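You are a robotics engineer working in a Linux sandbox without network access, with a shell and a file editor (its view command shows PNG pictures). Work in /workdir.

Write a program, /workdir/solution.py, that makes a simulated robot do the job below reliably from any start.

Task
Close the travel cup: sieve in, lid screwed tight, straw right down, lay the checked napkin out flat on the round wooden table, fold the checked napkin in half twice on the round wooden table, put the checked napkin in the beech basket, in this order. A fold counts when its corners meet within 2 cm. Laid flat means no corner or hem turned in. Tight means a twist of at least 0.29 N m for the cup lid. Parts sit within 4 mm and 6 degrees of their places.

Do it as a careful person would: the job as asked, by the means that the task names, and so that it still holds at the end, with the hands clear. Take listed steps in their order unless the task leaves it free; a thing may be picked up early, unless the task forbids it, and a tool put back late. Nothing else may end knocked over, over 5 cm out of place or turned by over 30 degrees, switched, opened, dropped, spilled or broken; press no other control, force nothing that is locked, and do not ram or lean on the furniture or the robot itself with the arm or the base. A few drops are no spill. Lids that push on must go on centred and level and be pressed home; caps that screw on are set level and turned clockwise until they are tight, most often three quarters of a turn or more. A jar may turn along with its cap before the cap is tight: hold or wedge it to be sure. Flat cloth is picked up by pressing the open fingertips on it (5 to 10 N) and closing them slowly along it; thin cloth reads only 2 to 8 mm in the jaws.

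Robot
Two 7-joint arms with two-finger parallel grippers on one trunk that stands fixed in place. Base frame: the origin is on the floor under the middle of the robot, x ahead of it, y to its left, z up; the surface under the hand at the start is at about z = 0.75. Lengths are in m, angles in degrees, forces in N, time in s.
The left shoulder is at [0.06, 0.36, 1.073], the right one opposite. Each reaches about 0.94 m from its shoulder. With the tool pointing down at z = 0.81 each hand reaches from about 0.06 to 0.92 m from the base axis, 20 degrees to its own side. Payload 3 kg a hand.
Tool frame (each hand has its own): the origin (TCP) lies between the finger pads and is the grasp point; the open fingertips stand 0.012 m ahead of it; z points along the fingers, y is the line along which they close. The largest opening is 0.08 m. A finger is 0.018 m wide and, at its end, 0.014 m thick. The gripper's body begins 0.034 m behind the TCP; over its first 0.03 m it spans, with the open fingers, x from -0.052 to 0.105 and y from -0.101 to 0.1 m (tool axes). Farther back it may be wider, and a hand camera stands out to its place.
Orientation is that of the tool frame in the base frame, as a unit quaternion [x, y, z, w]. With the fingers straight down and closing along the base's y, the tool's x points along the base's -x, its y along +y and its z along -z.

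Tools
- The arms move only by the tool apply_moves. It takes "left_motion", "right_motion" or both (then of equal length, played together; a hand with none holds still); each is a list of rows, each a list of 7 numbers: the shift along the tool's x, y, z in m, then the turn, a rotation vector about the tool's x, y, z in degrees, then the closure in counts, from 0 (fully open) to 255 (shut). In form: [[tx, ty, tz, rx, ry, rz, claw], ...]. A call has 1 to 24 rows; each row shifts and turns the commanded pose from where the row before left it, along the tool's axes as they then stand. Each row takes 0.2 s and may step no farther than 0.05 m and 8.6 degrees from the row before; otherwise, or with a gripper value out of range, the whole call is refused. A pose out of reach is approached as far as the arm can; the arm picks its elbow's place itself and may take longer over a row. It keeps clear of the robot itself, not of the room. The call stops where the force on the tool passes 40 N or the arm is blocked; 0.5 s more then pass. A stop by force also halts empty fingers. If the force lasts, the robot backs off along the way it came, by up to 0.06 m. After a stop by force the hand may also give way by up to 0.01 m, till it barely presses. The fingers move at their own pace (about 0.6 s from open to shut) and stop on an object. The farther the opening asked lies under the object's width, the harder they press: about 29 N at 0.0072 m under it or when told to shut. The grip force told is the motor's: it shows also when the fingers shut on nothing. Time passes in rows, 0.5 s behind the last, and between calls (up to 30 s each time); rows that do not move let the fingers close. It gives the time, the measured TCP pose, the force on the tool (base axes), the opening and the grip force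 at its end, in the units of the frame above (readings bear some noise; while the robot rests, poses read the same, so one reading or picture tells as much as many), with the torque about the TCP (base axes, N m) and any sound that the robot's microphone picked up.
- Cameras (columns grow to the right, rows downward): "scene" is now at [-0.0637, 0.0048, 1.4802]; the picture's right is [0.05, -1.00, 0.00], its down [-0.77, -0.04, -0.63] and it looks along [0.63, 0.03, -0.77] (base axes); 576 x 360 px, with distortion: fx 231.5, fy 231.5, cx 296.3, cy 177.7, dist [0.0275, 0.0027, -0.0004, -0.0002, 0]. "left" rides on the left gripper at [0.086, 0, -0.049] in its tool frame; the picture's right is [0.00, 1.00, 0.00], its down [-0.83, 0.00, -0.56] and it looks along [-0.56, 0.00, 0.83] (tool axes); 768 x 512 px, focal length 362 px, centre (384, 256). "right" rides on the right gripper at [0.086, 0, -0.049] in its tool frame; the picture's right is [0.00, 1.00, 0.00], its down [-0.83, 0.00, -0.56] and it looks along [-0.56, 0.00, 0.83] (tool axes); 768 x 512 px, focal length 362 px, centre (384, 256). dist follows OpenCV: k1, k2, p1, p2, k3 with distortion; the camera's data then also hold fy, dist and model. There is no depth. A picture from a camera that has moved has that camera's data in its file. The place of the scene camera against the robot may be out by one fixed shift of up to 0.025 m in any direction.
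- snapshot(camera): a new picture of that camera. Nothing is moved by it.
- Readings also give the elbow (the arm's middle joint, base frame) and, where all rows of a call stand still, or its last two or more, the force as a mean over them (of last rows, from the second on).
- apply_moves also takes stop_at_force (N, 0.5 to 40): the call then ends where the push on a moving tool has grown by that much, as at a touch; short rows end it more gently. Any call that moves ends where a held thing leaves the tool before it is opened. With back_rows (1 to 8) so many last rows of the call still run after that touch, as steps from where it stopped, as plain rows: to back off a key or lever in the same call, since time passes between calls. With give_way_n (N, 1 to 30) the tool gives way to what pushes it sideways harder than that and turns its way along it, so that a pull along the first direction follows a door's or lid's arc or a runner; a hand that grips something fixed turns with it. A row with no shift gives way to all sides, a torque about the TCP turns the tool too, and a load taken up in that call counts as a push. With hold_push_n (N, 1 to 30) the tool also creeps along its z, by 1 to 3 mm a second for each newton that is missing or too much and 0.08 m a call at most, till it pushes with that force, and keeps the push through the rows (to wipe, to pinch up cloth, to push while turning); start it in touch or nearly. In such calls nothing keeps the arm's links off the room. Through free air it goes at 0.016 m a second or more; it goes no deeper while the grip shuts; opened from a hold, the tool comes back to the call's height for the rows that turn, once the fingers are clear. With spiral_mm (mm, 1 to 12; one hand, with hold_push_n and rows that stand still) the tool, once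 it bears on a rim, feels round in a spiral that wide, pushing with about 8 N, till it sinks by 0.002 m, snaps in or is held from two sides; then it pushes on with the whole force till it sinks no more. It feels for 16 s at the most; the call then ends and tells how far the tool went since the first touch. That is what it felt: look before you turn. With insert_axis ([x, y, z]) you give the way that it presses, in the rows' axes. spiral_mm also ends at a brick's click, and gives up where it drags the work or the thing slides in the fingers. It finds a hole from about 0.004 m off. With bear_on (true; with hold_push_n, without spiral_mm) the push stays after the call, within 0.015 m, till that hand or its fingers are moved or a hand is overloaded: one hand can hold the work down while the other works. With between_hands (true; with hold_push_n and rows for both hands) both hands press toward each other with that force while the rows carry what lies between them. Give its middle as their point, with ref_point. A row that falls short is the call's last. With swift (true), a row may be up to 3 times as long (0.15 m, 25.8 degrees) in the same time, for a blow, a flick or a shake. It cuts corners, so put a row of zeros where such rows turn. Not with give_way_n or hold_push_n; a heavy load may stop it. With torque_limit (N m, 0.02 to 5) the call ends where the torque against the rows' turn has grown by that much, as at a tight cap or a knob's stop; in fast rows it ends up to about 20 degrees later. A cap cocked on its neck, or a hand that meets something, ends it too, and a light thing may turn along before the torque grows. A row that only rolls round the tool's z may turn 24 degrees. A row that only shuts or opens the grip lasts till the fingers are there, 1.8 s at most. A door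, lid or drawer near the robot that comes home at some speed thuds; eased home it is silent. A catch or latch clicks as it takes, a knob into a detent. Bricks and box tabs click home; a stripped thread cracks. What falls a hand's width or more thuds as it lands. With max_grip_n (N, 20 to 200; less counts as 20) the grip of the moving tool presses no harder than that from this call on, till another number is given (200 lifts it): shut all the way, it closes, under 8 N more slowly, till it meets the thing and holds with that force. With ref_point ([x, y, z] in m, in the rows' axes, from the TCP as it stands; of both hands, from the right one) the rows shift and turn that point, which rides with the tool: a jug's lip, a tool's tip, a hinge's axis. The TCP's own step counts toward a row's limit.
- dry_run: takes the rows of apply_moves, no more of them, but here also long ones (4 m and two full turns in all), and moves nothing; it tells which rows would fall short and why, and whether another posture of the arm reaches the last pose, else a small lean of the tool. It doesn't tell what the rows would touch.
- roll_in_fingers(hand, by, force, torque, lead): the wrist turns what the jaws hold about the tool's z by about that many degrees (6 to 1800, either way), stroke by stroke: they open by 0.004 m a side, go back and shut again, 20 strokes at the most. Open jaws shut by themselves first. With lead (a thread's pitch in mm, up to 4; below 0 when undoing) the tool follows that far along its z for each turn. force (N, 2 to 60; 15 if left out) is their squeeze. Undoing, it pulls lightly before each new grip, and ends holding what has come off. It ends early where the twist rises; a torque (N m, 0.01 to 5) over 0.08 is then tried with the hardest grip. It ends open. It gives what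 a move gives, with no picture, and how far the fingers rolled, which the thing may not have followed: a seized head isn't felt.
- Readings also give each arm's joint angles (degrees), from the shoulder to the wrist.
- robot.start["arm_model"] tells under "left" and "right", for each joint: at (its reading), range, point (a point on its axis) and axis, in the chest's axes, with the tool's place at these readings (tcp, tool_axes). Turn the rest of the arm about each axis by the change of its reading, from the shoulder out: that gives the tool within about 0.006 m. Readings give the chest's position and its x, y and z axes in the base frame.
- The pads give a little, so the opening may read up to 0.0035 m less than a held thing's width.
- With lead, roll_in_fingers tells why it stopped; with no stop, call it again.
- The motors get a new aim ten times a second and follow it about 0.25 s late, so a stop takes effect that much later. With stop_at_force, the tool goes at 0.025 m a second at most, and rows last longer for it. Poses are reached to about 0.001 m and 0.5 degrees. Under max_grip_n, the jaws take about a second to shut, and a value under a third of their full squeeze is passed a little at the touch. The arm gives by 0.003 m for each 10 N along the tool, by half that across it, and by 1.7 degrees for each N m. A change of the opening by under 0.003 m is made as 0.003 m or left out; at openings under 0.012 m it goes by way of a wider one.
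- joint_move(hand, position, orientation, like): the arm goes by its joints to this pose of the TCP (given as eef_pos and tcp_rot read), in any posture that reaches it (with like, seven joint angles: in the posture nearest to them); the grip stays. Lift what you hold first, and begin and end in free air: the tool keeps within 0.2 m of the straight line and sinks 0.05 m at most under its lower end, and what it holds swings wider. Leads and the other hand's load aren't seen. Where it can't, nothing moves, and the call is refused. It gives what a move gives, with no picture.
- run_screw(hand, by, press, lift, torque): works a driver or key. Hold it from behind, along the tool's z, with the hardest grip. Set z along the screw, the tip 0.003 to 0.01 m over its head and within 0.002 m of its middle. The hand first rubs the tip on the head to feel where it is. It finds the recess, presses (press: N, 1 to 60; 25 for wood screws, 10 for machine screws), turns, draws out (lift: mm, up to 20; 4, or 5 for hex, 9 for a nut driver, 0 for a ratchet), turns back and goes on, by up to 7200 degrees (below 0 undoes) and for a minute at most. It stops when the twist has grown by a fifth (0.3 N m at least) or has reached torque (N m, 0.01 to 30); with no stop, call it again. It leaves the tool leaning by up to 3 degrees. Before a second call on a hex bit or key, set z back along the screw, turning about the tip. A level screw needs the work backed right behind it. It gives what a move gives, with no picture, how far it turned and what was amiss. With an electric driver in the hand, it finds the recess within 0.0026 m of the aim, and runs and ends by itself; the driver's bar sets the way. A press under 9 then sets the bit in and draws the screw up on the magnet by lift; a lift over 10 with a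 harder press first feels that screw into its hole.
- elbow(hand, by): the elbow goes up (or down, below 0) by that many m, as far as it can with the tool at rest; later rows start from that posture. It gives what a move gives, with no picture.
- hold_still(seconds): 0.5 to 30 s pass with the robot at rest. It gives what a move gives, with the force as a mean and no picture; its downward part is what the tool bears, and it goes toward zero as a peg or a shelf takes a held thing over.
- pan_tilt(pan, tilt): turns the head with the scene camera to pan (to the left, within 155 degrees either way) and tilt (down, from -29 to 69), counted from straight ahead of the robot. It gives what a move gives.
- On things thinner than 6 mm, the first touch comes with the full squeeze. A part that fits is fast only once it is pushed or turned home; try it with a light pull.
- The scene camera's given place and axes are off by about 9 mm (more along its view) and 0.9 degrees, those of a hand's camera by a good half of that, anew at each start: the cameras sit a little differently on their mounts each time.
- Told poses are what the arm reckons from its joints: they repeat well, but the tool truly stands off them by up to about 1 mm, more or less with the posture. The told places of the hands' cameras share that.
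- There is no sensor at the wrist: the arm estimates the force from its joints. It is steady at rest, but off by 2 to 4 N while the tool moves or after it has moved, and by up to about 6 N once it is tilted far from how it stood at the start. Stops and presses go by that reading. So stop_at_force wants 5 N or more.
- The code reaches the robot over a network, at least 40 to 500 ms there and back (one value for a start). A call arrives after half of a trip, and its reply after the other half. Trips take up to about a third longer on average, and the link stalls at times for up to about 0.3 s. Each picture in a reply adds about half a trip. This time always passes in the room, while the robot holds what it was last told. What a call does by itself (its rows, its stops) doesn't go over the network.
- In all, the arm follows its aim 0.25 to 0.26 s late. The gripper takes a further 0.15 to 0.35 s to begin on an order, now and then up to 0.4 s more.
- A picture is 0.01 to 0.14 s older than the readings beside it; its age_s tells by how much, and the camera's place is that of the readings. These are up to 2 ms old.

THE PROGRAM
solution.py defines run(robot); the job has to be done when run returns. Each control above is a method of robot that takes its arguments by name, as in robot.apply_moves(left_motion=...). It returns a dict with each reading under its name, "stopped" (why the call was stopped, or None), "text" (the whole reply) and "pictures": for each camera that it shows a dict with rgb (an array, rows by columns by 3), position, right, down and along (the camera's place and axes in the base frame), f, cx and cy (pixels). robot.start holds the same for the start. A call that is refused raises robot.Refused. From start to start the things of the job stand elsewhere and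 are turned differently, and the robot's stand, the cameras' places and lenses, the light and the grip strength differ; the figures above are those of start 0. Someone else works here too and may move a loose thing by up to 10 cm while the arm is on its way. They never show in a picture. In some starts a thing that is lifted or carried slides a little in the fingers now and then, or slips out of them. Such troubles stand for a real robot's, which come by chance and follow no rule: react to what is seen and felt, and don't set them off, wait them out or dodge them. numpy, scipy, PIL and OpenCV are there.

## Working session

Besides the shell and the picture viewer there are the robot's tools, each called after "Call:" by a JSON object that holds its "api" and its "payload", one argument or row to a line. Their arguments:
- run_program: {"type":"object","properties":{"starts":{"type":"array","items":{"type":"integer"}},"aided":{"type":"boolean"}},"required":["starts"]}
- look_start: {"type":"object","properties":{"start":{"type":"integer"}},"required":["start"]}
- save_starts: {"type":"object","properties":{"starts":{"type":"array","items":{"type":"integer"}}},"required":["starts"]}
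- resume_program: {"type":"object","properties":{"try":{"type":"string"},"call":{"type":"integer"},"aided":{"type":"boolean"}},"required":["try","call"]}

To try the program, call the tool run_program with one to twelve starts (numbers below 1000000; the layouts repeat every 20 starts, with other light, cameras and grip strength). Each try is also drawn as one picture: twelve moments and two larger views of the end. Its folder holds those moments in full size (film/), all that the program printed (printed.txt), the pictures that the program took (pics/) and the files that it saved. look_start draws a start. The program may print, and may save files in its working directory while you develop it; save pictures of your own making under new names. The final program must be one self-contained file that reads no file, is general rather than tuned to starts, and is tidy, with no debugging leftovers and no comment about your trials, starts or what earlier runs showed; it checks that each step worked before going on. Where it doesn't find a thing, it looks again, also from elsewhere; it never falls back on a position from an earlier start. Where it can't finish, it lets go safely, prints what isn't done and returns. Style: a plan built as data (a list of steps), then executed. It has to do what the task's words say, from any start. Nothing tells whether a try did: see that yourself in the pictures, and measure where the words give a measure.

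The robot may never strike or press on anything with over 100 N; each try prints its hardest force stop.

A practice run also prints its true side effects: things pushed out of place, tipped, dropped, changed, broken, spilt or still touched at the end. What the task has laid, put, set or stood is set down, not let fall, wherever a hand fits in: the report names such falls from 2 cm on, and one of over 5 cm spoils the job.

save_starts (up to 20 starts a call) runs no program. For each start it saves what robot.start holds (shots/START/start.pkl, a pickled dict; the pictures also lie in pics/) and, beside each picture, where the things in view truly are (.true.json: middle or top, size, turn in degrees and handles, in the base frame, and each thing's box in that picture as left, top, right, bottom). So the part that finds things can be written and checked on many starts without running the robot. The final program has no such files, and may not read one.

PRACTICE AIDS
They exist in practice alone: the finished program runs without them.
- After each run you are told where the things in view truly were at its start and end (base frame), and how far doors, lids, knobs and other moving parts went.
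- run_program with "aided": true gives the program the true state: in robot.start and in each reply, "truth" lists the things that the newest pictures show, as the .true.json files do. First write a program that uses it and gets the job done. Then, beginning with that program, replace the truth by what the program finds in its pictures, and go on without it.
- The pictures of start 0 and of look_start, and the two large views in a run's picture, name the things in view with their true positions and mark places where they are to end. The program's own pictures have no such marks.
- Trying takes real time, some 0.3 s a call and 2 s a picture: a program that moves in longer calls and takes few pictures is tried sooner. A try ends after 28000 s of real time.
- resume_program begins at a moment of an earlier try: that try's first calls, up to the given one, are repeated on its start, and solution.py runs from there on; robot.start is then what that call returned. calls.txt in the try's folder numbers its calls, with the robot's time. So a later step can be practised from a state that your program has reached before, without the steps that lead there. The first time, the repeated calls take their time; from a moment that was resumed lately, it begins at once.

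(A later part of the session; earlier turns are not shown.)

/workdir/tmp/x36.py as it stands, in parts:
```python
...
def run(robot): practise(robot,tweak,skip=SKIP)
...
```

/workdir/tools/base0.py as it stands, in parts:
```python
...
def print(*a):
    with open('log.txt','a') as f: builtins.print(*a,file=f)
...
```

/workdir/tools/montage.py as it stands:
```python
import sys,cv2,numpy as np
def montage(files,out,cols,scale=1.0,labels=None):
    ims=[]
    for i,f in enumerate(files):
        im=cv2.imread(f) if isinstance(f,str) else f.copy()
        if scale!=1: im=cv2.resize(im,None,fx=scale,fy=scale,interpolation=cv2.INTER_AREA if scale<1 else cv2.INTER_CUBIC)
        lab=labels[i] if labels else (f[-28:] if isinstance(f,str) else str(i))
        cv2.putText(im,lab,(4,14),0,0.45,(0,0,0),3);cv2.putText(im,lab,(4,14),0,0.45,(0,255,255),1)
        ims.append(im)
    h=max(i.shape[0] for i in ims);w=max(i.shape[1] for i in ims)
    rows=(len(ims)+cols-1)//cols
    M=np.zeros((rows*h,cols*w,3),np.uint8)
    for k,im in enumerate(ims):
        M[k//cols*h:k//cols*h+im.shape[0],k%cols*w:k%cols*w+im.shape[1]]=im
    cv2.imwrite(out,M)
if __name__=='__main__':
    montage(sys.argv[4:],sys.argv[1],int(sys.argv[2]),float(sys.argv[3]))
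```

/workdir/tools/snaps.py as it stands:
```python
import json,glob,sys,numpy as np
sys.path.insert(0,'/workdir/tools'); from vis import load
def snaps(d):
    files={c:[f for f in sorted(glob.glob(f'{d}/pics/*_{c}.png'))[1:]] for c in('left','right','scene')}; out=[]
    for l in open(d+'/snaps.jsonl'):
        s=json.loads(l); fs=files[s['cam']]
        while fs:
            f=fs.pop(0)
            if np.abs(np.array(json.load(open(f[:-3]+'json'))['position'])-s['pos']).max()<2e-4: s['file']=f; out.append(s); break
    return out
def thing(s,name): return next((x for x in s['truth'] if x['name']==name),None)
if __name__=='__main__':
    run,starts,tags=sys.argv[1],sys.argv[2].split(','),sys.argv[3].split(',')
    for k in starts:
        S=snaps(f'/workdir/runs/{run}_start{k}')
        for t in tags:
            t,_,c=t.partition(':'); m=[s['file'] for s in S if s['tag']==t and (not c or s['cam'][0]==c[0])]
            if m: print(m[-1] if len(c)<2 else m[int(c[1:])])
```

View /workdir/tmp/m.png

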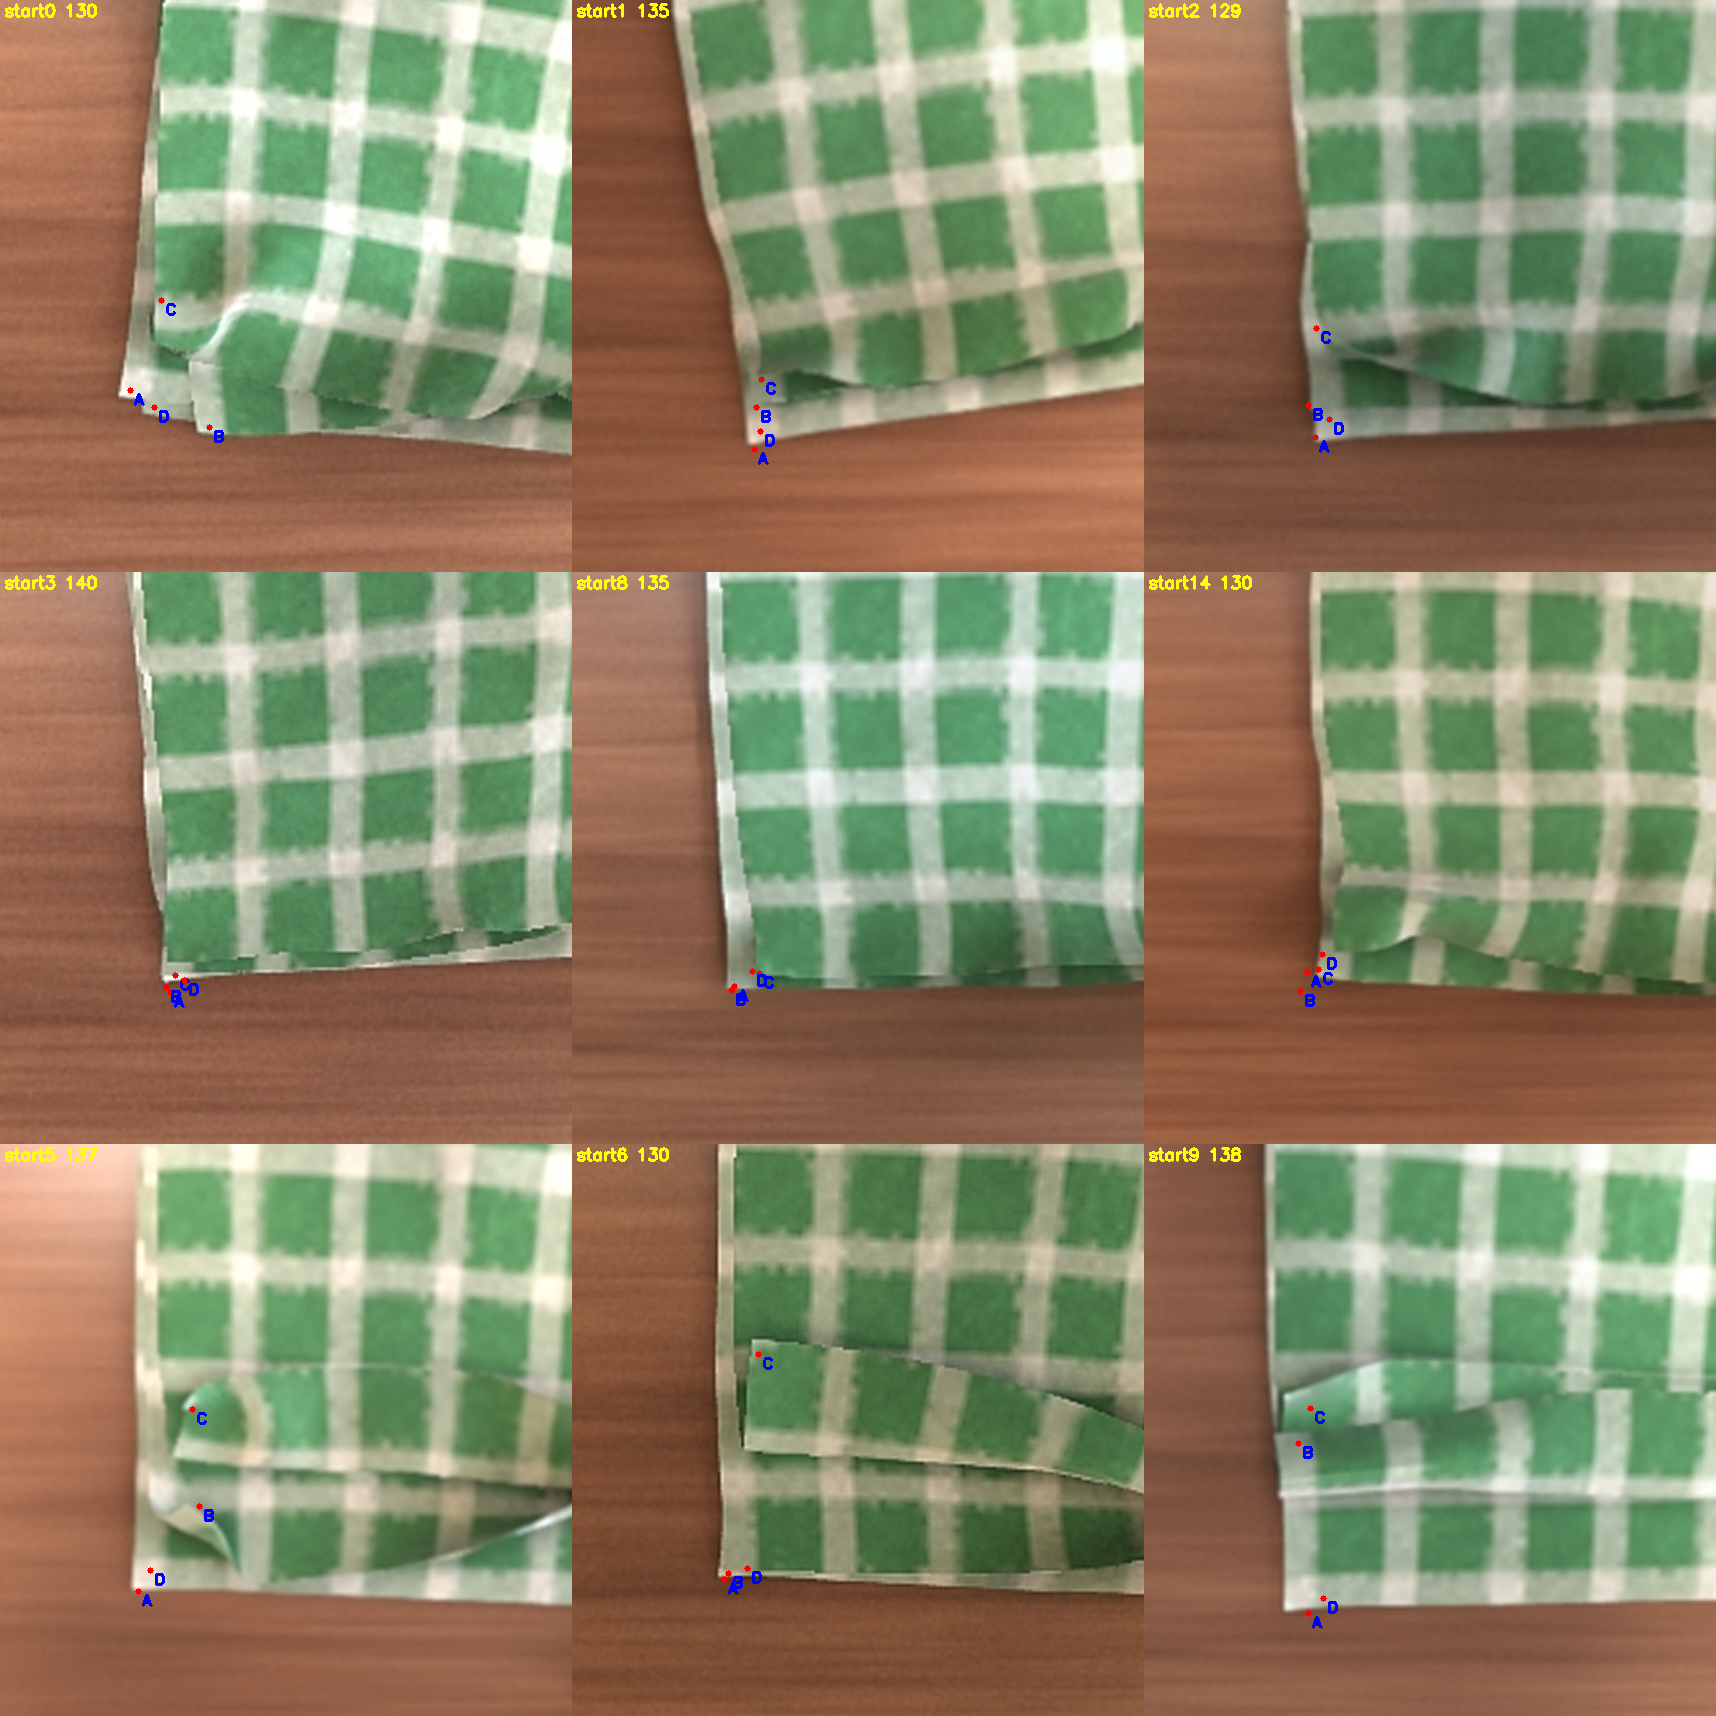

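```bash
cd /workdir; cat tmp/e18.py | head -120; ls runs | grep ^021; python3 - <<'E'
import sys; sys.path.insert(0,'tools')
from snaps import snaps
for s in snaps('/workdir/runs/021_start0'): print(s['call'],s['tag'][:30],s['file'].split('/')[-1],end=' | ')
E
```

```text
# release height; fold-2 force, left inset, right inset, one after the other; transfer
V={0:(.785,20,3,7,0,'M'),2:(.775,20,3,7,0,'E'),1:(.785,20,3,7,0,'E'),5:(.785,20,3,7,0,'M'),3:(.785,12,3,7,0,'M'),6:(.775,12,3,4,0,'E'),9:(.795,12,8,7,0,'M'),
   8:(.795,12,3,7,1,'E'),4:(.785,20,3,7,1,'M'),10:(.785,20,3,7,0,'M'),14:(.775,20,9,7,0,'M'),15:(.785,20,9,4,0,'E')}
def run(robot):
    b=C3(robot); at=b.at; O=b.O; S=b.S; sid=IDS[robot.start['left_eef_pos'][0]]
    release,F2,inl,inr,seq,how=V[sid]; inl/=1000; inr/=1000
    def err(T,pairs): return mm([(T[i]-T[j])[:2] for i,j in pairs])
    try:
        b.scan()
        T=b.flatten(release); half=(np.linalg.norm(T[0]-T[1]))/2
        b.view=look(at(0.50,-0.36,0.75),0.36,180,20*u(180)[:2],8) if sid!=10 else b.view
        mid=(T[0]+T[1])/2-0.165*u(0); d=0.485+O[0]-mid[0]
        b.slide('right',mid-0.03*u(0)*(sid!=10),np.r_[d,-0.362+O[1]-mid[1],0],180,0.08,-wrap(heading(T[0]-T[1])-90)); T=b.again(tag='before1'); say('PRE',mm((T-O)))
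        phi=heading(T[0]-T[1])-90; w=0.045; k=0.164; end=0.385 if sid!=10 else 0.41
        b.move({'left':[dict(p=at(0.45,-0.2,0.98),az=90)],'right':[dict(p=at(0.48,-0.52,0.92),az=270,lean=(0,0))]})
        un=lambda v: v*[1,1,0]/np.linalg.norm(v[:2])
        P={'left':T[0]+k*un(T[3]-T[0])-0.011*u(phi+90),'right':T[1]+k*un(T[2]-T[1])+0.011*u(phi+90)}; phi=heading(P['left']-P['right'])-90
        if not b.pinches(P,phi,w,9): return
        b.tent(w,at(0.565 if sid!=10 else 0.58,-0.362,0),at(end,-0.362,0))
        T=b.nap('right','fold1'); say('FOLD1',err(T,((3,0),(2,1))),b.x['top_z'])
        phi=heading(T[0]+T[3]-T[1]-T[2])-90; c=T.mean(0)-0.0825*u(phi)
        b.slide('right',c,at(0.487,-0.29,0)-c,180+phi,0.08,90-phi,F=9)
        for n in range(2):
            T=b.again(tag='before2'); ct=cloth(b.pic,O); far=(T[1]+T[2])/2
            a=ct[(np.abs(ct[:,0]-far[0]+0.11)<0.08)&(ct[:,1]<far[1]-0.12)]; k1,k0=np.polyfit(a[:,0],a[:,1],1); phi=np.degrees(np.arctan(k1))
            m=far-0.165*u(phi); m=m+u(phi+90)*(min(((T[0]+T[1])/2-m)@u(phi+90),((T[2]+T[3])/2-m)@u(phi+90))-inl)
            P={'left':m,'right':m-u(phi+90)*(m[1]-(k0+k1*m[0])-inr)}; say('TURNED',round(phi,1),err(T,((3,0),(2,1))),mm(P['left']-P['right']))
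            b.move({'left':[dict(p=at(0.45,-0.15,0.95),az=90)],'right':[dict(p=at(0.49,-0.40,0.92),az=270,lean=(0,0))]})
            b.move({h:[dict(p=xy(P[h],0.88))] for h in LR})
            if seq and n==0: ok=b.pinches({'right':P['right']},phi,0.08,12,lift=0.772) and b.pinches({'left':P['left']},phi,0.08,F2,z=0.772,lift=0.772)
            else: ok=b.pinches(P,phi,0.08,F2+5*n)
            b.move({h:[dict(z=0.81)] for h in LR},step=0.015); T2=b.nap('left','two'); b.nap('right','two'); dx=(T2-T)[:,0]; say('two',mm(dx))
            if ok and abs(dx[0]-dx[1]-dx[3]+dx[2])<0.02: break
            b.move({h:[dict(z=0.775),dict(w=0.08,n=4),dict(z=0.82)] for h in LR},step=0.015); b.clear(); T=b.nap('right','undone')
            b.slide('right',(T[1]+T[2])/2-[0.02,0.08,0],0.05*u(0),270,0.012); b.slide('right',(T[1]+T[2])/2-[0.12,0.08,0],-0.04*u(0),270,0.08)
        else: return
        y=b.held()[0][1]-O[1]
        b.tent(0.08,at(0.555 if sid!=10 else 0.575,y,0),at(end+0.005,y,0))
        T=b.nap('right','fold2'); say('FOLD2',spread(T),mm((T-T.mean(0))[:,:2]),b.x['top_z'])
        c=T.mean(0)-[0.08,0.08,0]; b.slide('right',c,at(0.54,-0.34,0)-c,270,0.08,F=9)
        T=b.again(tag='packet'); say('SLID',spread(T),mm((T-T.mean(0))[:,:2]))
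        ct=cloth(b.pic,O); K=at(0.651,-0.656,0)
        if how=='M': M=ct[np.argmin(ct@u(45)[:2])]; phi=heading(T.mean(0)[:2]-M); hang=0.233-0.046; to=45; far=0.125; near=-0.116+0.046-0.02
        else: 
            a=ct[(np.abs(ct[:,1]-T.mean(0)[1]+0.082)<0.05)&(ct[:,0]<T.mean(0)[0]-0.1)]; k1,k0=np.polyfit(a[:,1],a[:,0],1); y=T.mean(0)[1]-0.082; M=np.r_[k0+k1*y,y]; phi=-np.degrees(np.arctan(k1)); hang=0.165-0.046; to=0; far=0.09; near=-0.0825+0.046-0.012
        d=u(phi)
        b.go('left',look(at(0.50,-0.33,0.85),0.36,115,35*u(-65)[:2],8))
        b.go('right',dict(p=xy(M,0.92),az=phi+270,lean=(0,0)))
        ok=b.scoop('right',xy(M,0),d,phi+270,0.05,-0.004,12,0.768); say('four',b.width('right'),b.last['right_grasp_force'])
        if not ok: return
        top=0.767+hang
        b.go('right',dict(p=xy(b.pos('right')+0.4*hang*d,top+0.05)),dict(n=3),step=0.02); T=b.nap('left','carry'); say('hang',mm(T-b.pos('right'))); d=u(to)
        def R(t,z): return reaching('right',xy(K+t*d,z),270+to)
        b.go('right',R(far,top+0.055),dict(n=4),R(far,top),R(near+0.025,0.80),R(near,0.780),step=0.015); b.nap('right','down')
        b.go('right',dict(z=0.776),dict(w=0.03,d=-0.012*d,n=3),dict(z=0.80,d=-0.008*d,n=3),dict(z=0.85))
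        T=b.again(look(at(0.65,-0.656,0.75),0.3,180,24*u(180)[:2],8),'basket'); say('BASKET',how,spread(T),mm((T-T.mean(0))[:,:2]),mm(T.mean(0)-O),b.x['top_z'])
    except StopIteration: say('gave up')
    except Exception as e:
        import traceback; log(traceback.format_exc()); say('CRASH',repr(e)[:80])
021_start0
021_start1
021_start10
021_start14
021_start15
021_start2
021_start3
021_start4
021_start5
021_start6
021_start8
021_start9Traceback (most recent call last):
  File "<stdin>", line 3, in <module>
KeyError: 'call'
```

```bash
cd /workdir; cat tmp/x35.py; cat src/e_arms.py
```

```text
# end push, tilt; draw push; transfer (0 = scoop, else overhang)
V={0:(14,1.5,7,0),2:(14,.5,5,.032),3:(20,1.5,10,0),6:(14,1.5,7,.04),8:(20,.5,7,0),14:(14,1.5,10,0),
   1:(14,.5,7,.032),4:(20,1.5,5,0),5:(14,1.5,7,0),9:(20,.5,10,.026),10:(14,1.5,7,.032),15:(14,1.5,7,0)}
def tweak(plan,spy,arms,scene,cup,n,sid):
    n.END_PUSH,n.END_TILT,n.DRAW_PUSH,OH=V[sid]
    def stow():
        n.find_basket(); quad=n.packet(); table=scene.place('table'); square=square_outline(HALF+.008,HALF+.008); far=length(quad[1]-quad.mean(0))
        def lay(c): return table+(TABLE_RADIUS+OH)*unit(c[0]),c[0]-180+c[1]
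        def cost(c):
            tip,e=lay(c); return -min(scene.free(placed(square,np.r_[tip+far*unit(e),0,0,e-135]),.07).min(),.008)-.02*length(at(tip-SHOULDER['right']))+5e-5*abs(c[1])
        c=best_choice(cost,[(190,220),(-15,15)]); tip,e=lay(c); log('EDGE',np.round(c),mm(tip-spy.O),round(e))
        n.glide(square,(quad.mean(0),n.fold_azimuth),(tip+far*unit(e),e-135),225,.07)
        scene.view_from('right',within_reach('right',looking_at(tip+.03*unit(e),.3,e+90,24,10)))
        E=unit(e); th=50; f=np.sin(np.radians(th))*E-np.cos(np.radians(th))*UP; u=np.cos(np.radians(th))*E+np.sin(np.radians(th))*UP
        edge=tip+OH/np.cos(np.radians(c[1]))*E
        def low(out,h,w=OPEN,**k): return dict(to=edge-out*E+h*UP-.012*f+w/2*u,azimuth=e+90,lean=th*E,jaws=w,**k)
        scene.travel('right',dict(to=edge+.18*UP+.05*E,azimuth=e+90,lean=LEVEL,jaws=OPEN))
        arms.go('right',low(.04,.07),low(.045,-.045),dict(rows=1)); scene.view('right')
        arms.feel({'right':[low(.007,-.045)]},stop_at_force=6); scene.view('right')
        arms.go('right',low(.008,-.03),low(.010,-.012),low(.012,.002),dict(rows=1),step=.008); scene.view('right')
        arms.go('right',low(.012,.002,.013,rows=10),low(.012,.002,0),dict(rows=2),max_grip_n=200); scene.view('right')
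        arms.go('right',dict(by=.04*UP+.005*E),step=.015); n.check_grip(['right'])
        n.lay_in_basket(e,1,OH-.01,.03)
    if OH: plan=[s._replace(do=stow) if s.name.startswith('put the napkin') else s for s in plan]
    return plan
def run(robot): practise(robot,tweak,skip=SKIP)
SKIP=('sieve','lid','straw')

# ---------------------------------------------------------------- the arms
#
# A waypoint is a dict. "to" and "z" give the grasp point and "by" shifts it; "azimuth" is the direction in which
# the hand's camera stands out and "turn" changes it; "lean" is the level vector, in degrees, toward which the
# fingers lean from straight down; "jaws" is the opening; "rows" is the least number of rows to take.

SHOULDER = {"left": np.array([0.06, 0.36, 1.073]), "right": np.array([0.06, -0.36, 1.073])}
MID_AZIMUTH = {"left": 100.0, "right": 240.0}
CAMERA_PLACE, CAMERA_TILT = np.array([0.086, 0.0, -0.049]), 34.2
OPEN, LEVEL = 0.08, np.zeros(3)
LEANS = sorted(range(-35, 66), key=abs)
PARK = {"left": dict(to=(0.42, 0.30, 1.08), azimuth=110, lean=LEVEL, jaws=OPEN),
        "right": dict(to=(0.50, -0.55, 1.08), azimuth=200, lean=LEVEL, jaws=OPEN)}
# Joint angles of the right arm, with its elbow up as usual and with its elbow out of the left arm's way.
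ELBOW_UP, ELBOW_OUT = [0, 0, 0, 135, 0, 55, -90], [-85, 40, 55, 145, -80, 40, -41]


def tool_axes(azimuth, lean):
    upright = np.stack([unit(azimuth), unit(azimuth - 90), -UP], 1)
    return cv2.Rodrigues(np.radians([lean[1], -lean[0], 0.0]))[0] @ upright


def hand_boxes(jaws):
    """The hand as boxes in the tool's axes, each with its least and greatest x, y and z; the last four are fingers."""
    y = jaws / 2
    return np.array([[-.031, .031, -.102, .102, -.11, -.034], [-.053, 0, -.019, .019, -.085, -.043],
                     [.068, .106, -.016, .016, -.075, -.034], [0, .08, -.008, .008, -.10, -.05],
                     [-.046, .046, -.02, .02, -.3, -.1], [-.036, .036, -.036, .036, -.3, -.1],
                     [-.02, .02, -.046, .046, -.3, -.1],
                     [-.01, .01, y, y + .015, -.01, .012], [-.012, .012, y, y + .026, -.034, -.008],
                     [-.01, .01, -y - .015, -y, -.01, .012], [-.012, .012, -y - .026, -y, -.034, -.008]])


def clearance(points, pose):
    """How near the hand at a full waypoint comes to any of the points, up to 3 cm; below zero inside it."""
    local = (points - pose["to"]) @ tool_axes(pose["azimuth"], pose["lean"])
    local = local[((local > (-0.085, -0.135, -0.33)) & (local < (0.14, 0.135, 0.045))).all(1), None]
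    boxes = hand_boxes(pose.get("jaws", OPEN))
    return box_distance(np.maximum(boxes[:, 0::2] - local, local - boxes[:, 1::2])).min(initial=0.03)


def spare_reach(hand, pose):
    """How far the wrist at a full waypoint stays from the far and the near end of the arm's reach."""
    fingers = tool_axes(pose["azimuth"], pose["lean"])[:, 2]
    wrist = pose["to"] - 0.207 * fingers - SHOULDER[hand]
    along = wrist @ fingers
    stretch = np.hypot(along, np.sqrt(max(wrist @ wrist - along ** 2, 0)) - 0.088)
    return min(0.719 - stretch, stretch - 0.215)


def reaching(hand, place, azimuth, toward=None, spare=0.008, lean=LEVEL):
    """The waypoint at a place with the least further lean, along `toward`, that leaves the arm reach to spare."""
    toward = normed(at(place - SHOULDER[hand])) if toward is None else toward
    best = (-np.inf, None)
    for angle in LEANS:
        pose = dict(to=place, azimuth=azimuth, lean=lean + angle * toward)
        best = max(best, (spare_reach(hand, pose), pose), key=lambda pair: pair[0])
        if best[0] >= spare:
            break
    return best[1]


def within_reach(hand, pose):
    """The waypoint, shifted level toward or away from the shoulder if the arm would not get there."""
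    outward = normed(at(pose["to"] - SHOULDER[hand]))
    poses = [dict(pose, to=pose["to"] + 0.01 * shift * outward) for shift in sorted(range(-30, 20), key=abs)]
    return next((shifted for shifted in poses if spare_reach(hand, shifted) > 0.02), pose)


def looking_at(target, distance, azimuth, lean=0.0, above=12.0):
    """The waypoint from which the hand's camera sees the target that many degrees above its picture's middle."""
    angle = np.radians(CAMERA_TILT - above)
    sight = CAMERA_PLACE + distance * np.array([-np.sin(angle), 0, np.cos(angle)])
    lean = lean * unit(azimuth)
    return dict(to=target - tool_axes(azimuth, lean) @ sight, azimuth=azimuth, lean=lean)


class Arms:
    """Leads the hands through waypoints and keeps track of what they were last told."""

    def __init__(self, robot):
        self.robot, self.state = robot, robot.start
        self.aim = {hand: self.measured(hand) for hand in HANDS}

    def place(self, hand):
        return np.array(self.state[hand + "_eef_pos"])

    def axes(self, hand):
        return Rotation.from_quat(self.state[hand + "_tcp_rot"]).as_matrix()

    def width(self, hand):
        return self.state[hand + "_width"]

    def measured(self, hand):
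        """The hand's state as a vector: place, azimuth, lean and opening."""
        camera, _, fingers = self.axes(hand).T
        lean = normed(fingers[:2]) * np.degrees(np.arctan2(length(fingers[:2]), -fingers[2]))
        azimuth = heading(Rotation.from_rotvec([-lean[1], lean[0], 0], degrees=True).apply(camera))
        return np.r_[self.place(hand), wrap(azimuth, MID_AZIMUTH[hand]), lean, self.width(hand)]

    def bodies(self, hand):
        """The corners of the hand's boxes, where they now are."""
        corners = [list(itertools.product(*box.reshape(3, 2))) for box in hand_boxes(self.width(hand))]
        return self.place(hand) + np.array(corners) @ self.axes(hand).T

    @staticmethod
    def waypoint(aim):
        return dict(to=aim[:3], azimuth=aim[3], lean=at(aim[4:6]), jaws=aim[6])

    @staticmethod
    def advanced(hand, before, way):
        """The aim at a waypoint; the hand leans further where the arm would not get there otherwise."""
        aim = before.copy()
        to = way.get("to", ())
        aim[:len(to)] = to
        aim[2] = way.get("z", aim[2])
        aim[:3] += way.get("by", 0)
        aim[3] = wrap(way.get("azimuth", aim[3]), MID_AZIMUTH[hand]) + way.get("turn", 0)
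        aim[4:6] = way.get("lean", aim[4:6])[:2]
        aim[6] = way.get("jaws", aim[6])
        if length((aim - before)[:3]) > 0.005:
            aim[4:6] = reaching(hand, aim[:3], aim[3], spare=0.001, lean=at(aim[4:6]))["lean"][:2]
        return aim

    def paths(self, ways, step=0.04, turn=8):
        """The aims, row by row, that take the hands through their waypoints together."""
        paths = {hand: [self.aim[hand]] for hand in ways}
        for stage in itertools.zip_longest(*ways.values(), fillvalue={}):
            goals = [self.advanced(hand, paths[hand][-1], way) for hand, way in zip(ways, stage)]
            changes = np.array([goal - paths[hand][-1] for hand, goal in zip(ways, goals)])
            rows = max(max(way.get("rows", 1) for way in stage), length(changes[:, :3]).max() / step,
                       (np.abs(changes[:, 3]) + length(changes[:, 4:6])).max() / turn)
            for hand, goal in zip(ways, goals):
                paths[hand] += list(np.linspace(paths[hand][-1], goal, int(np.ceil(rows - 1e-6)) + 1)[1:])
        return paths

    @staticmethod
    def row(before, after):
        axes = tool_axes(before[3], before[4:6])
        turn = Rotation.from_matrix(axes.T @ tool_axes(after[3], after[4:6])).as_rotvec(degrees=True)
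        return np.r_[axes.T @ (after - before)[:3], turn].tolist() + [round(255 * (1 - np.clip(after[6] / OPEN, 0, 1)))]

    def aim_after(self, hand, path, push):
        """What the hand is told once a call along this path has ended."""
        now, stop, aim = self.measured(hand), self.state["stopped"], path[-1].copy()
        if stop:
            row = re.search(r"row (\d+)", stop)
            last = min(int(row.group(1)), len(path) - 1) if row else len(path) - 1
            aim, step = path[last].copy(), path[last] - path[last - 1]
            if "row's line" in stop and step[:3].any():
                aim[:6] += step[:6] * ((now - aim)[:3] @ step[:3]) / (step[:3] @ step[:3])
            else:
                aim[:6] = now[:6]
        elif push:
            fingers = tool_axes(aim[3], aim[4:6])[:, 2]
            aim[:3] += fingers * ((now - aim)[:3] @ fingers + 0.0003 * push)
        elif length(self.state[hand + "_force"]) < 8:
            for part, tolerance in ((slice(0, 3), 0.0016), (slice(3, 6), 1.0)):
                if np.abs(now - aim)[part].max() > tolerance:
                    aim[part] = now[part]
        return aim

    def feel(self, ways, step=0.04, turn=8, **options):
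        """Move the hands, each through its list of waypoints; returns why they were stopped, or None."""
        return self.follow(self.paths(ways, step, turn), **options)

    def follow(self, paths, **options):
        for first in range(0, max(map(len, paths.values())) - 1, 24):
            parts = {hand: path[first:first + 25] for hand, path in paths.items()}
            motions = {hand + "_motion": list(map(self.row, part, part[1:])) for hand, part in parts.items()}
            self.state = self.robot.apply_moves(**motions, **options)
            for hand, part in parts.items():
                self.aim[hand] = self.aim_after(hand, part, options.get("hold_push_n"))
            if self.state["stopped"]:
                return self.state["stopped"]
        return None

    def press(self, ways, push, step=0.04, turn=8, **options):
        """As `feel`, bearing down with that force all the way, and going on from wherever a jolt ends the move."""
        paths, weights = self.paths(ways, step, turn), np.array([1, 1, 0, 0.002, 0.002, 0.002, 1])
        for _ in range(5):
            if not self.follow(paths, hold_push_n=push, **options):
                return
            done = min(length((np.array(path[:-1]) - self.aim[hand]) * weights).argmin() for hand, path in paths.items())
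            for hand, path in paths.items():
                rise = (self.aim[hand] - path[done]) * (weights == 0)
                paths[hand] = [self.aim[hand]] + [aim + rise for aim in path[done + 1:]]
        raise Failed("the fingers keep catching on the cloth")

    def move(self, ways, step=0.04, turn=8, **options):
        """As `feel`, for moves that have to arrive."""
        goals = {hand: path[-1] for hand, path in self.paths(ways, step, turn).items()}
        stop = self.feel(ways, step, turn, **options)
        if stop:
            raise Failed("a move was stopped: " + stop.split(";")[0])
        for hand, goal in goals.items():
            if length((self.place(hand) - goal[:3])[:2 if "hold_push_n" in options else 3]) > 0.012:
                raise Failed(f"the {hand} hand fell short of its place")

    def swing(self, hand, like):
        """Bring an arm into the posture nearest to these joint angles, with its hand where it is."""
        aim = self.aim[hand]
        orientation = Rotation.from_matrix(tool_axes(aim[3], aim[4:6])).as_quat()
        self.state = self.robot.joint_move(hand=hand, position=aim[:3].tolist(), orientation=orientation.tolist(),
                                           like=like)
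        aim[:6] = self.measured(hand)[:6]

    def go(self, hand, *way, **options):
        self.move({hand: way}, **options)

    def each(self, hands, *way, **options):
        """Move several hands through the same waypoints."""
        self.move({hand: way for hand in hands}, **options)
```

```bash
cd /workdir; cat tools/snaps.py | head -30; head -c 600 runs/021_start0/snaps.jsonl; echo; for k in 0 1 2 3 4 5 6 8 9 10 14 15; do echo "$k: $(grep -hE 'SAY' runs/021_start$k/log.txt | grep -E 'FOLD|two|TURNED|BASKET|SLID' | sed 's/SAY //' | tr '\n' ' ' | cut -c1-420)"; done; grep -n "def tent" -A22 tools/cloth3.py; grep -n "def pinches" -A22 tools/cloth3.py
```

```text
import json,glob,sys,numpy as np
sys.path.insert(0,'/workdir/tools'); from vis import load
def snaps(d):
    files={c:[f for f in sorted(glob.glob(f'{d}/pics/*_{c}.png'))[1:]] for c in('left','right','scene')}; out=[]
    for l in open(d+'/snaps.jsonl'):
        s=json.loads(l); fs=files[s['cam']]
        while fs:
            f=fs.pop(0)
            if np.abs(np.array(json.load(open(f[:-3]+'json'))['position'])-s['pos']).max()<2e-4: s['file']=f; out.append(s); break
    return out
def thing(s,name): return next((x for x in s['truth'] if x['name']==name),None)
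if __name__=='__main__':
    run,starts,tags=sys.argv[1],sys.argv[2].split(','),sys.argv[3].split(',')
    for k in starts:
        S=snaps(f'/workdir/runs/{run}_start{k}')
        for t in tags:
            t,_,c=t.partition(':'); m=[s['file'] for s in S if s['tag']==t and (not c or s['cam'][0]==c[0])]
            if m: print(m[-1] if len(c)<2 else m[int(c[1:])])
{"cam": "right", "tag": "cal", "truth": [{"name": "travel cup", "centre": [0.611, -0.141, 0.814], "size": [0.054, 0.053, 0.12], "yaw": -90.0, "tilt": 0, "foot_top_z": [0.754, 0.874]}, {"name": "pip sieve", "centre": [0.708, -0.143, 0.773], "size": [0.054, 0.054, 0.039], "yaw": -90.0, "tilt": 0, "foot_top_z": [0.754, 0.793]}, {"name": "drinking straw", "centre": [0.711, -0.056, 0.849], "size": [0.008, 0.008, 0.19], "yaw": -90.0, "tilt": 0, "foot_top_z": [0.754, 0.944]}, {"name": "cup lid", "centre": [0.611, -0.054, 0.774], "size": [0.061, 0.061, 0.04], "yaw": -90.0, "tilt": 0, "foot_top_z": [0.
0: FOLD1 [[25,-24],[-6,-25]] 0.766 TURNED -3.7 [[20,29],[25,-8]] [10,147,0] two [42,-52,-37,43] FOLD2 51 [[-21,-6],[-10,14],[27,-18],[5,9]] 0.784 SLID 51 [[-21,-6],[-11,14],[27,-18],[4,10]] BASKET M 69 [[-29,-5],[8,20],[38,-21],[-18,5]] [702,-605,760] 0.78 
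1: FOLD1 [[-6,-5],[-3,-10]] 0.767 TURNED -3.9 [[4,-4],[10,-5]] [10,151,0] two [44,-46,-41,40] FOLD2 33 [[-8,14],[-2,1],[14,-9],[-4,-6]] 0.781 SLID 30 [[-9,12],[1,0],[14,-7],[-5,-6]] BASKET E 79 [[-33,32],[24,-23],[22,-23],[-14,15]] [718,-589,758] 0.797 
2: FOLD1 [[-8,-3],[-2,-7]] 0.764 TURNED -4.7 [[1,-6],[8,-2]] [12,150,0] two [38,-46,-37,37] FOLD2 74 [[-33,22],[6,5],[25,-23],[2,-6]] 0.784 SLID 74 [[-34,22],[9,4],[25,-21],[2,-4]] BASKET E 72 [[15,17],[28,6],[-33,-30],[-11,8]] [718,-633,756] 0.792 
3: FOLD1 [[-7,-7],[-4,-8]] 0.765 TURNED -2.2 [[4,-4],[7,-5]] [6,153,0] two [51,-44,-35,50] FOLD2 75 [[-14,25],[-2,-4],[28,-37],[-11,16]] 0.776 SLID 75 [[-14,26],[-3,-7],[29,-35],[-11,17]] BASKET M 72 [[-33,14],[15,-3],[26,-23],[-8,12]] [697,-599,762] 0.784 
4: FOLD1 [[-7,-5],[-2,-8]] 0.766 TURNED -3.5 [[3,-5],[8,-3]] [9,150,0] two [49,-64,-53,31] TURNED -6.8 [[-1,-7],[16,-3]] [19,158,0] two [49,-52,-51,33] FOLD2 107 [[-35,23],[44,-49],[20,24],[-29,1]] 0.788 SLID 86 [[-34,17],[39,-29],[22,18],[-28,-5]] BASKET M 137 [[-73,51],[23,-42],[54,0],[-4,-10]] [705,-632,763] 0.806 
5: FOLD1 [[-2,-8],[-4,-12]] 0.765 TURNED -3.8 [[8,0],[12,-6]] [10,156,0] two [57,-43,-39,50] FOLD2 47 [[-10,19],[-1,-7],[17,-20],[-7,7]] 0.779 SLID 46 [[-10,18],[-1,-6],[18,-19],[-7,7]] BASKET M 37 [[-7,3],[-2,-4],[9,-17],[0,19]] [710,-596,757] 0.782 
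6: 
8: FOLD1 [[-6,-5],[-1,-9]] 0.763 TURNED -5.5 [[4,-3],[8,-2]] [15,154,0] two [50,-60,-50,42] FOLD2 22 [[-6,8],[-10,4],[11,-2],[6,-11]] 0.781 SLID 23 [[-6,9],[-9,5],[10,-2],[6,-11]] BASKET E 64 [[13,9],[22,-25],[2,15],[-36,0]] [697,-564,762] 0.806 
9: FOLD1 [[-6,-5],[-6,-8]] 0.767 TURNED -2.3 [[4,-4],[7,-7]] [6,153,0] two [54,-46,-34,49] FOLD2 99 [[-39,25],[10,-4],[31,-40],[-2,19]] 0.775 SLID 92 [[-35,23],[6,0],[29,-39],[0,15]] BASKET M 114 [[-51,30],[40,-25],[32,-27],[-22,22]] [676,-569,774] 0.804 
10: FOLD1 [[-6,-4],[-6,-10]] 0.765 TURNED -1.6 [[4,-3],[11,-5]] [4,158,0] two [50,-40,-29,50] FOLD2 44 [[-9,14],[-1,3],[14,-23],[-5,8]] 0.78 SLID 54 [[-12,14],[-4,5],[24,-26],[-7,8]] BASKET M 81 [[-22,26],[-9,2],[32,-32],[-2,5]] [728,-616,761] 0.793 
14: FOLD1 [[-6,-8],[-4,-11]] 0.763 TURNED -4.5 [[6,-4],[10,-5]] [11,141,0] two [25,-31,-27,17] FOLD2 127 [[-13,29],[44,20],[33,0],[-63,-49]] 0.783 SLID 127 [[-13,28],[45,21],[28,2],[-60,-50]] BASKET M 102 [[2,31],[0,26],[6,16],[-7,-71]] [702,-639,757] 0.803 
15: FOLD1 [[-4,-7],[-6,-12]] 0.767 TURNED -4.3 [[5,-3],[12,-7]] [11,142,0] two [47,-42,-29,40] TURNED -7.6 [[0,-8],[25,-17]] [17,131,0] two [49,-59,-51,48] FOLD2 50 [[-20,4],[-4,17],[28,-9],[-3,-12]] 0.785 SLID 50 [[-20,3],[-5,17],[29,-8],[-5,-12]] BASKET E 103 [[-47,-31],[46,10],[4,10],[-3,11]] [713,-602,756] 0.835 
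89:    def tent(s,w,touch,end,slack=0.0005):
90-        s.hinge=True; c0,phi0,g=s.held(); g-=slack; top=0.762+0.165-w/2; d=u(0)
91-        s.fly([(c0,s.pos('right')[2],phi0,g),(c0,0.86,phi0,g),(c0,top+0.025,phi0,g),(touch,top+0.025,0,g)],0.02); s.wait(); T=s.nap('left','tent'); s.nap('right','tent'); say('hang',mm(T-s.held()[0]))
92-        s.fly([(touch,top+0.025,0,g),(touch,top,0,g),(touch-(top-0.795)*d,0.795,0,g),(end+0.01*d,0.78,0,g),(end,0.772,0,g)],0.015)
93-        way=[s.pair(end-k*d,z,0,g) for k,z in ((0.013,0.771),(0.013+w/3,0.774))]
94-        s.move({h:[dict(way[0][h],w=0.03,n=3),dict(way[1][h],n=2),dict(z=0.80)] for h in LR},step=0.012); s.hinge=False; s.clear()
79:    def pinches(s,P,phi,w,F,z=0.767,lift=0.778):
80-        s.move({h:[dict(p=xy(P[h],0.83),az=phi+90*SG[h],lean=(0,0),w=w),dict(z=z+0.02),dict(z=z,n=2)] for h in P})
81-        s.move({h:[dict(n=4)] for h in P},hold_push_n=8)
82-        if F>10: s.move({h:[dict(n=3)] for h in P},hold_push_n=F)
83-        for k in range(3):
84-            if not s.move({h:[dict(w=0),dict(n=2)] for h in P},hold_push_n=F,max_grip_n=20): break
85-            say('stop')
86-        s.move({h:[dict(z=lift),dict(n=3)] for h in P},max_grip_n=200)
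87-        say('held',[(s.width(h),s.last[h+'_grasp_force']) for h in P])
88-        return min(map(s.width,P))>0.0008
89-    def tent(s,w,touch,end,slack=0.0005):
90-        s.hinge=True; c0,phi0,g=s.held(); g-=slack; top=0.762+0.165-w/2; d=u(0)
91-        s.fly([(c0,s.pos('right')[2],phi0,g),(c0,0.86,phi0,g),(c0,top+0.025,phi0,g),(touch,top+0.025,0,g)],0.02); s.wait(); T=s.nap('left','tent'); s.nap('right','tent'); say('hang',mm(T-s.held()[0]))
92-        s.fly([(touch,top+0.025,0,g),(touch,top,0,g),(touch-(top-0.795)*d,0.795,0,g),(end+0.01*d,0.78,0,g),(end,0.772,0,g)],0.015)
93-        way=[s.pair(end-k*d,z,0,g) for k,z in ((0.013,0.771),(0.013+w/3,0.774))]
94-        s.move({h:[dict(way[0][h],w=0.03,n=3),dict(way[1][h],n=2),dict(z=0.80)] for h in LR},step=0.012); s.hinge=False; s.clear()
```

```bash
cd /workdir; python3 - <<'E'
import sys,subprocess; sys.path.insert(0,'tools')
from snaps import snaps
fs=[]
for k in (0,1,3,8):
    S=snaps(f'/workdir/runs/021_start{k}')
    t=[s for s in S if s['tag']=='tent'][-2:]; f=[s for s in S if s['tag']=='fold2']; two=[s for s in S if s['tag']=='two'][-2:]
    fs+=[x['file'] for x in t+f[-1:]]
subprocess.run(['python3','tools/montage.py','tmp/m.png','3','0.8']+fs)
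E
for k in 0 1 2 3 5 8 9 10; do echo "$k: $(grep -hE 'SAY' runs/021_start$k/log.txt | grep -E 'hang|held' | sed 's/SAY //' | tr '\n' ' ' | cut -c1-420)"; done
```

```text
0: held [(0.0018, 28.8), (0.0021, 28.9)] hang [[2,180,-142],[7,-151,-164],[8,-173,-159],[12,157,-163]] held [(0.0032, 5.6), (0.0025, 6.6)] hang [[-30,65,-159],[11,91,-125],[-13,58,-158],[-31,84,-143]] hang [[-6,-13,-204],[-2,20,-192],[31,-11,-199],[-11,3,-211]] 
1: held [(0.0022, 29.7), (0.0022, 30.0)] hang [[14,170,-165],[8,-160,-162],[5,-169,-161],[8,165,-162]] held [(0.0029, 30.0), (0.0025, 30.1)] hang [[-22,92,-146],[13,78,-147],[-15,64,-161],[-20,74,-148]] hang [[-22,64,-175],[23,11,-167],[17,18,-184],[-6,62,-166]] 
2: held [(0.0019, 36.4), (0.0019, 36.0)] hang [[22,166,-164],[11,-162,-163],[7,-170,-161],[10,162,-158]] held [(0.0028, 35.8), (0.0043, 12.5)] hang [[-23,87,-142],[16,81,-142],[-11,46,-161],[-23,74,-143]] hang [[-20,70,-176],[21,26,-169],[7,-19,-184],[-5,42,-184]] 
3: held [(0.0021, 35.5), (0.0021, 20.0)] hang [[11,178,-164],[4,-152,-165],[-3,-161,-163],[4,169,-158]] held [(0.0029, 35.1), (0.0017, 35.5)] hang [[-10,108,-140],[13,83,-142],[18,45,-160],[-3,91,-139]] hang [[-60,-2,-215],[7,22,-191],[30,17,-190],[-43,5,-213]] 
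5: held [(0.002, 24.4), (0.002, 18.3)] hang [[29,177,-159],[8,-152,-164],[5,-164,-162],[19,168,-159]] held [(0.0027, 42.5), (0.0017, 43.0)] hang [[-2,109,-140],[27,84,-139],[6,75,-161],[1,89,-143]] hang [[-21,12,-207],[7,29,-183],[22,6,-188],[-7,18,-206]] 
8: held [(0.0021, 22.1), (0.0023, 6.8)] hang [[9,170,-163],[8,-160,-165],[7,-168,-162],[7,164,-156]] held [(0.0023, 22.1)] held [(0.0025, 22.6)] hang [[-19,94,-142],[28,90,-118],[12,80,-146],[-10,79,-145]] hang [[-34,64,-169],[42,64,-141],[36,55,-177],[30,47,-185]] 
9: held [(0.0019, 37.0), (0.0019, 37.1)] hang [[9,169,-164],[1,-161,-165],[0,-170,-163],[8,162,-158]] held [(0.003, 37.0), (0.0019, 36.9)] hang [[-10,113,-140],[12,88,-143],[7,41,-160],[3,97,-142]] hang [[-80,60,-211],[-5,7,-195],[-1,-4,-193],[-39,53,-217]] 
10: held [(0.0021, 33.2), (0.0021, 32.8)] hang [[16,171,-164],[4,-157,-165],[4,-168,-162],[7,165,-160]] held [(0.0027, 32.8), (0.0018, 33.0)] hang [[-15,87,-145],[12,78,-143],[-31,52,-160],[-16,79,-145]] hang [[-16,-8,-204],[29,-8,-185],[33,-53,-194],[3,-26,-194]] 
```

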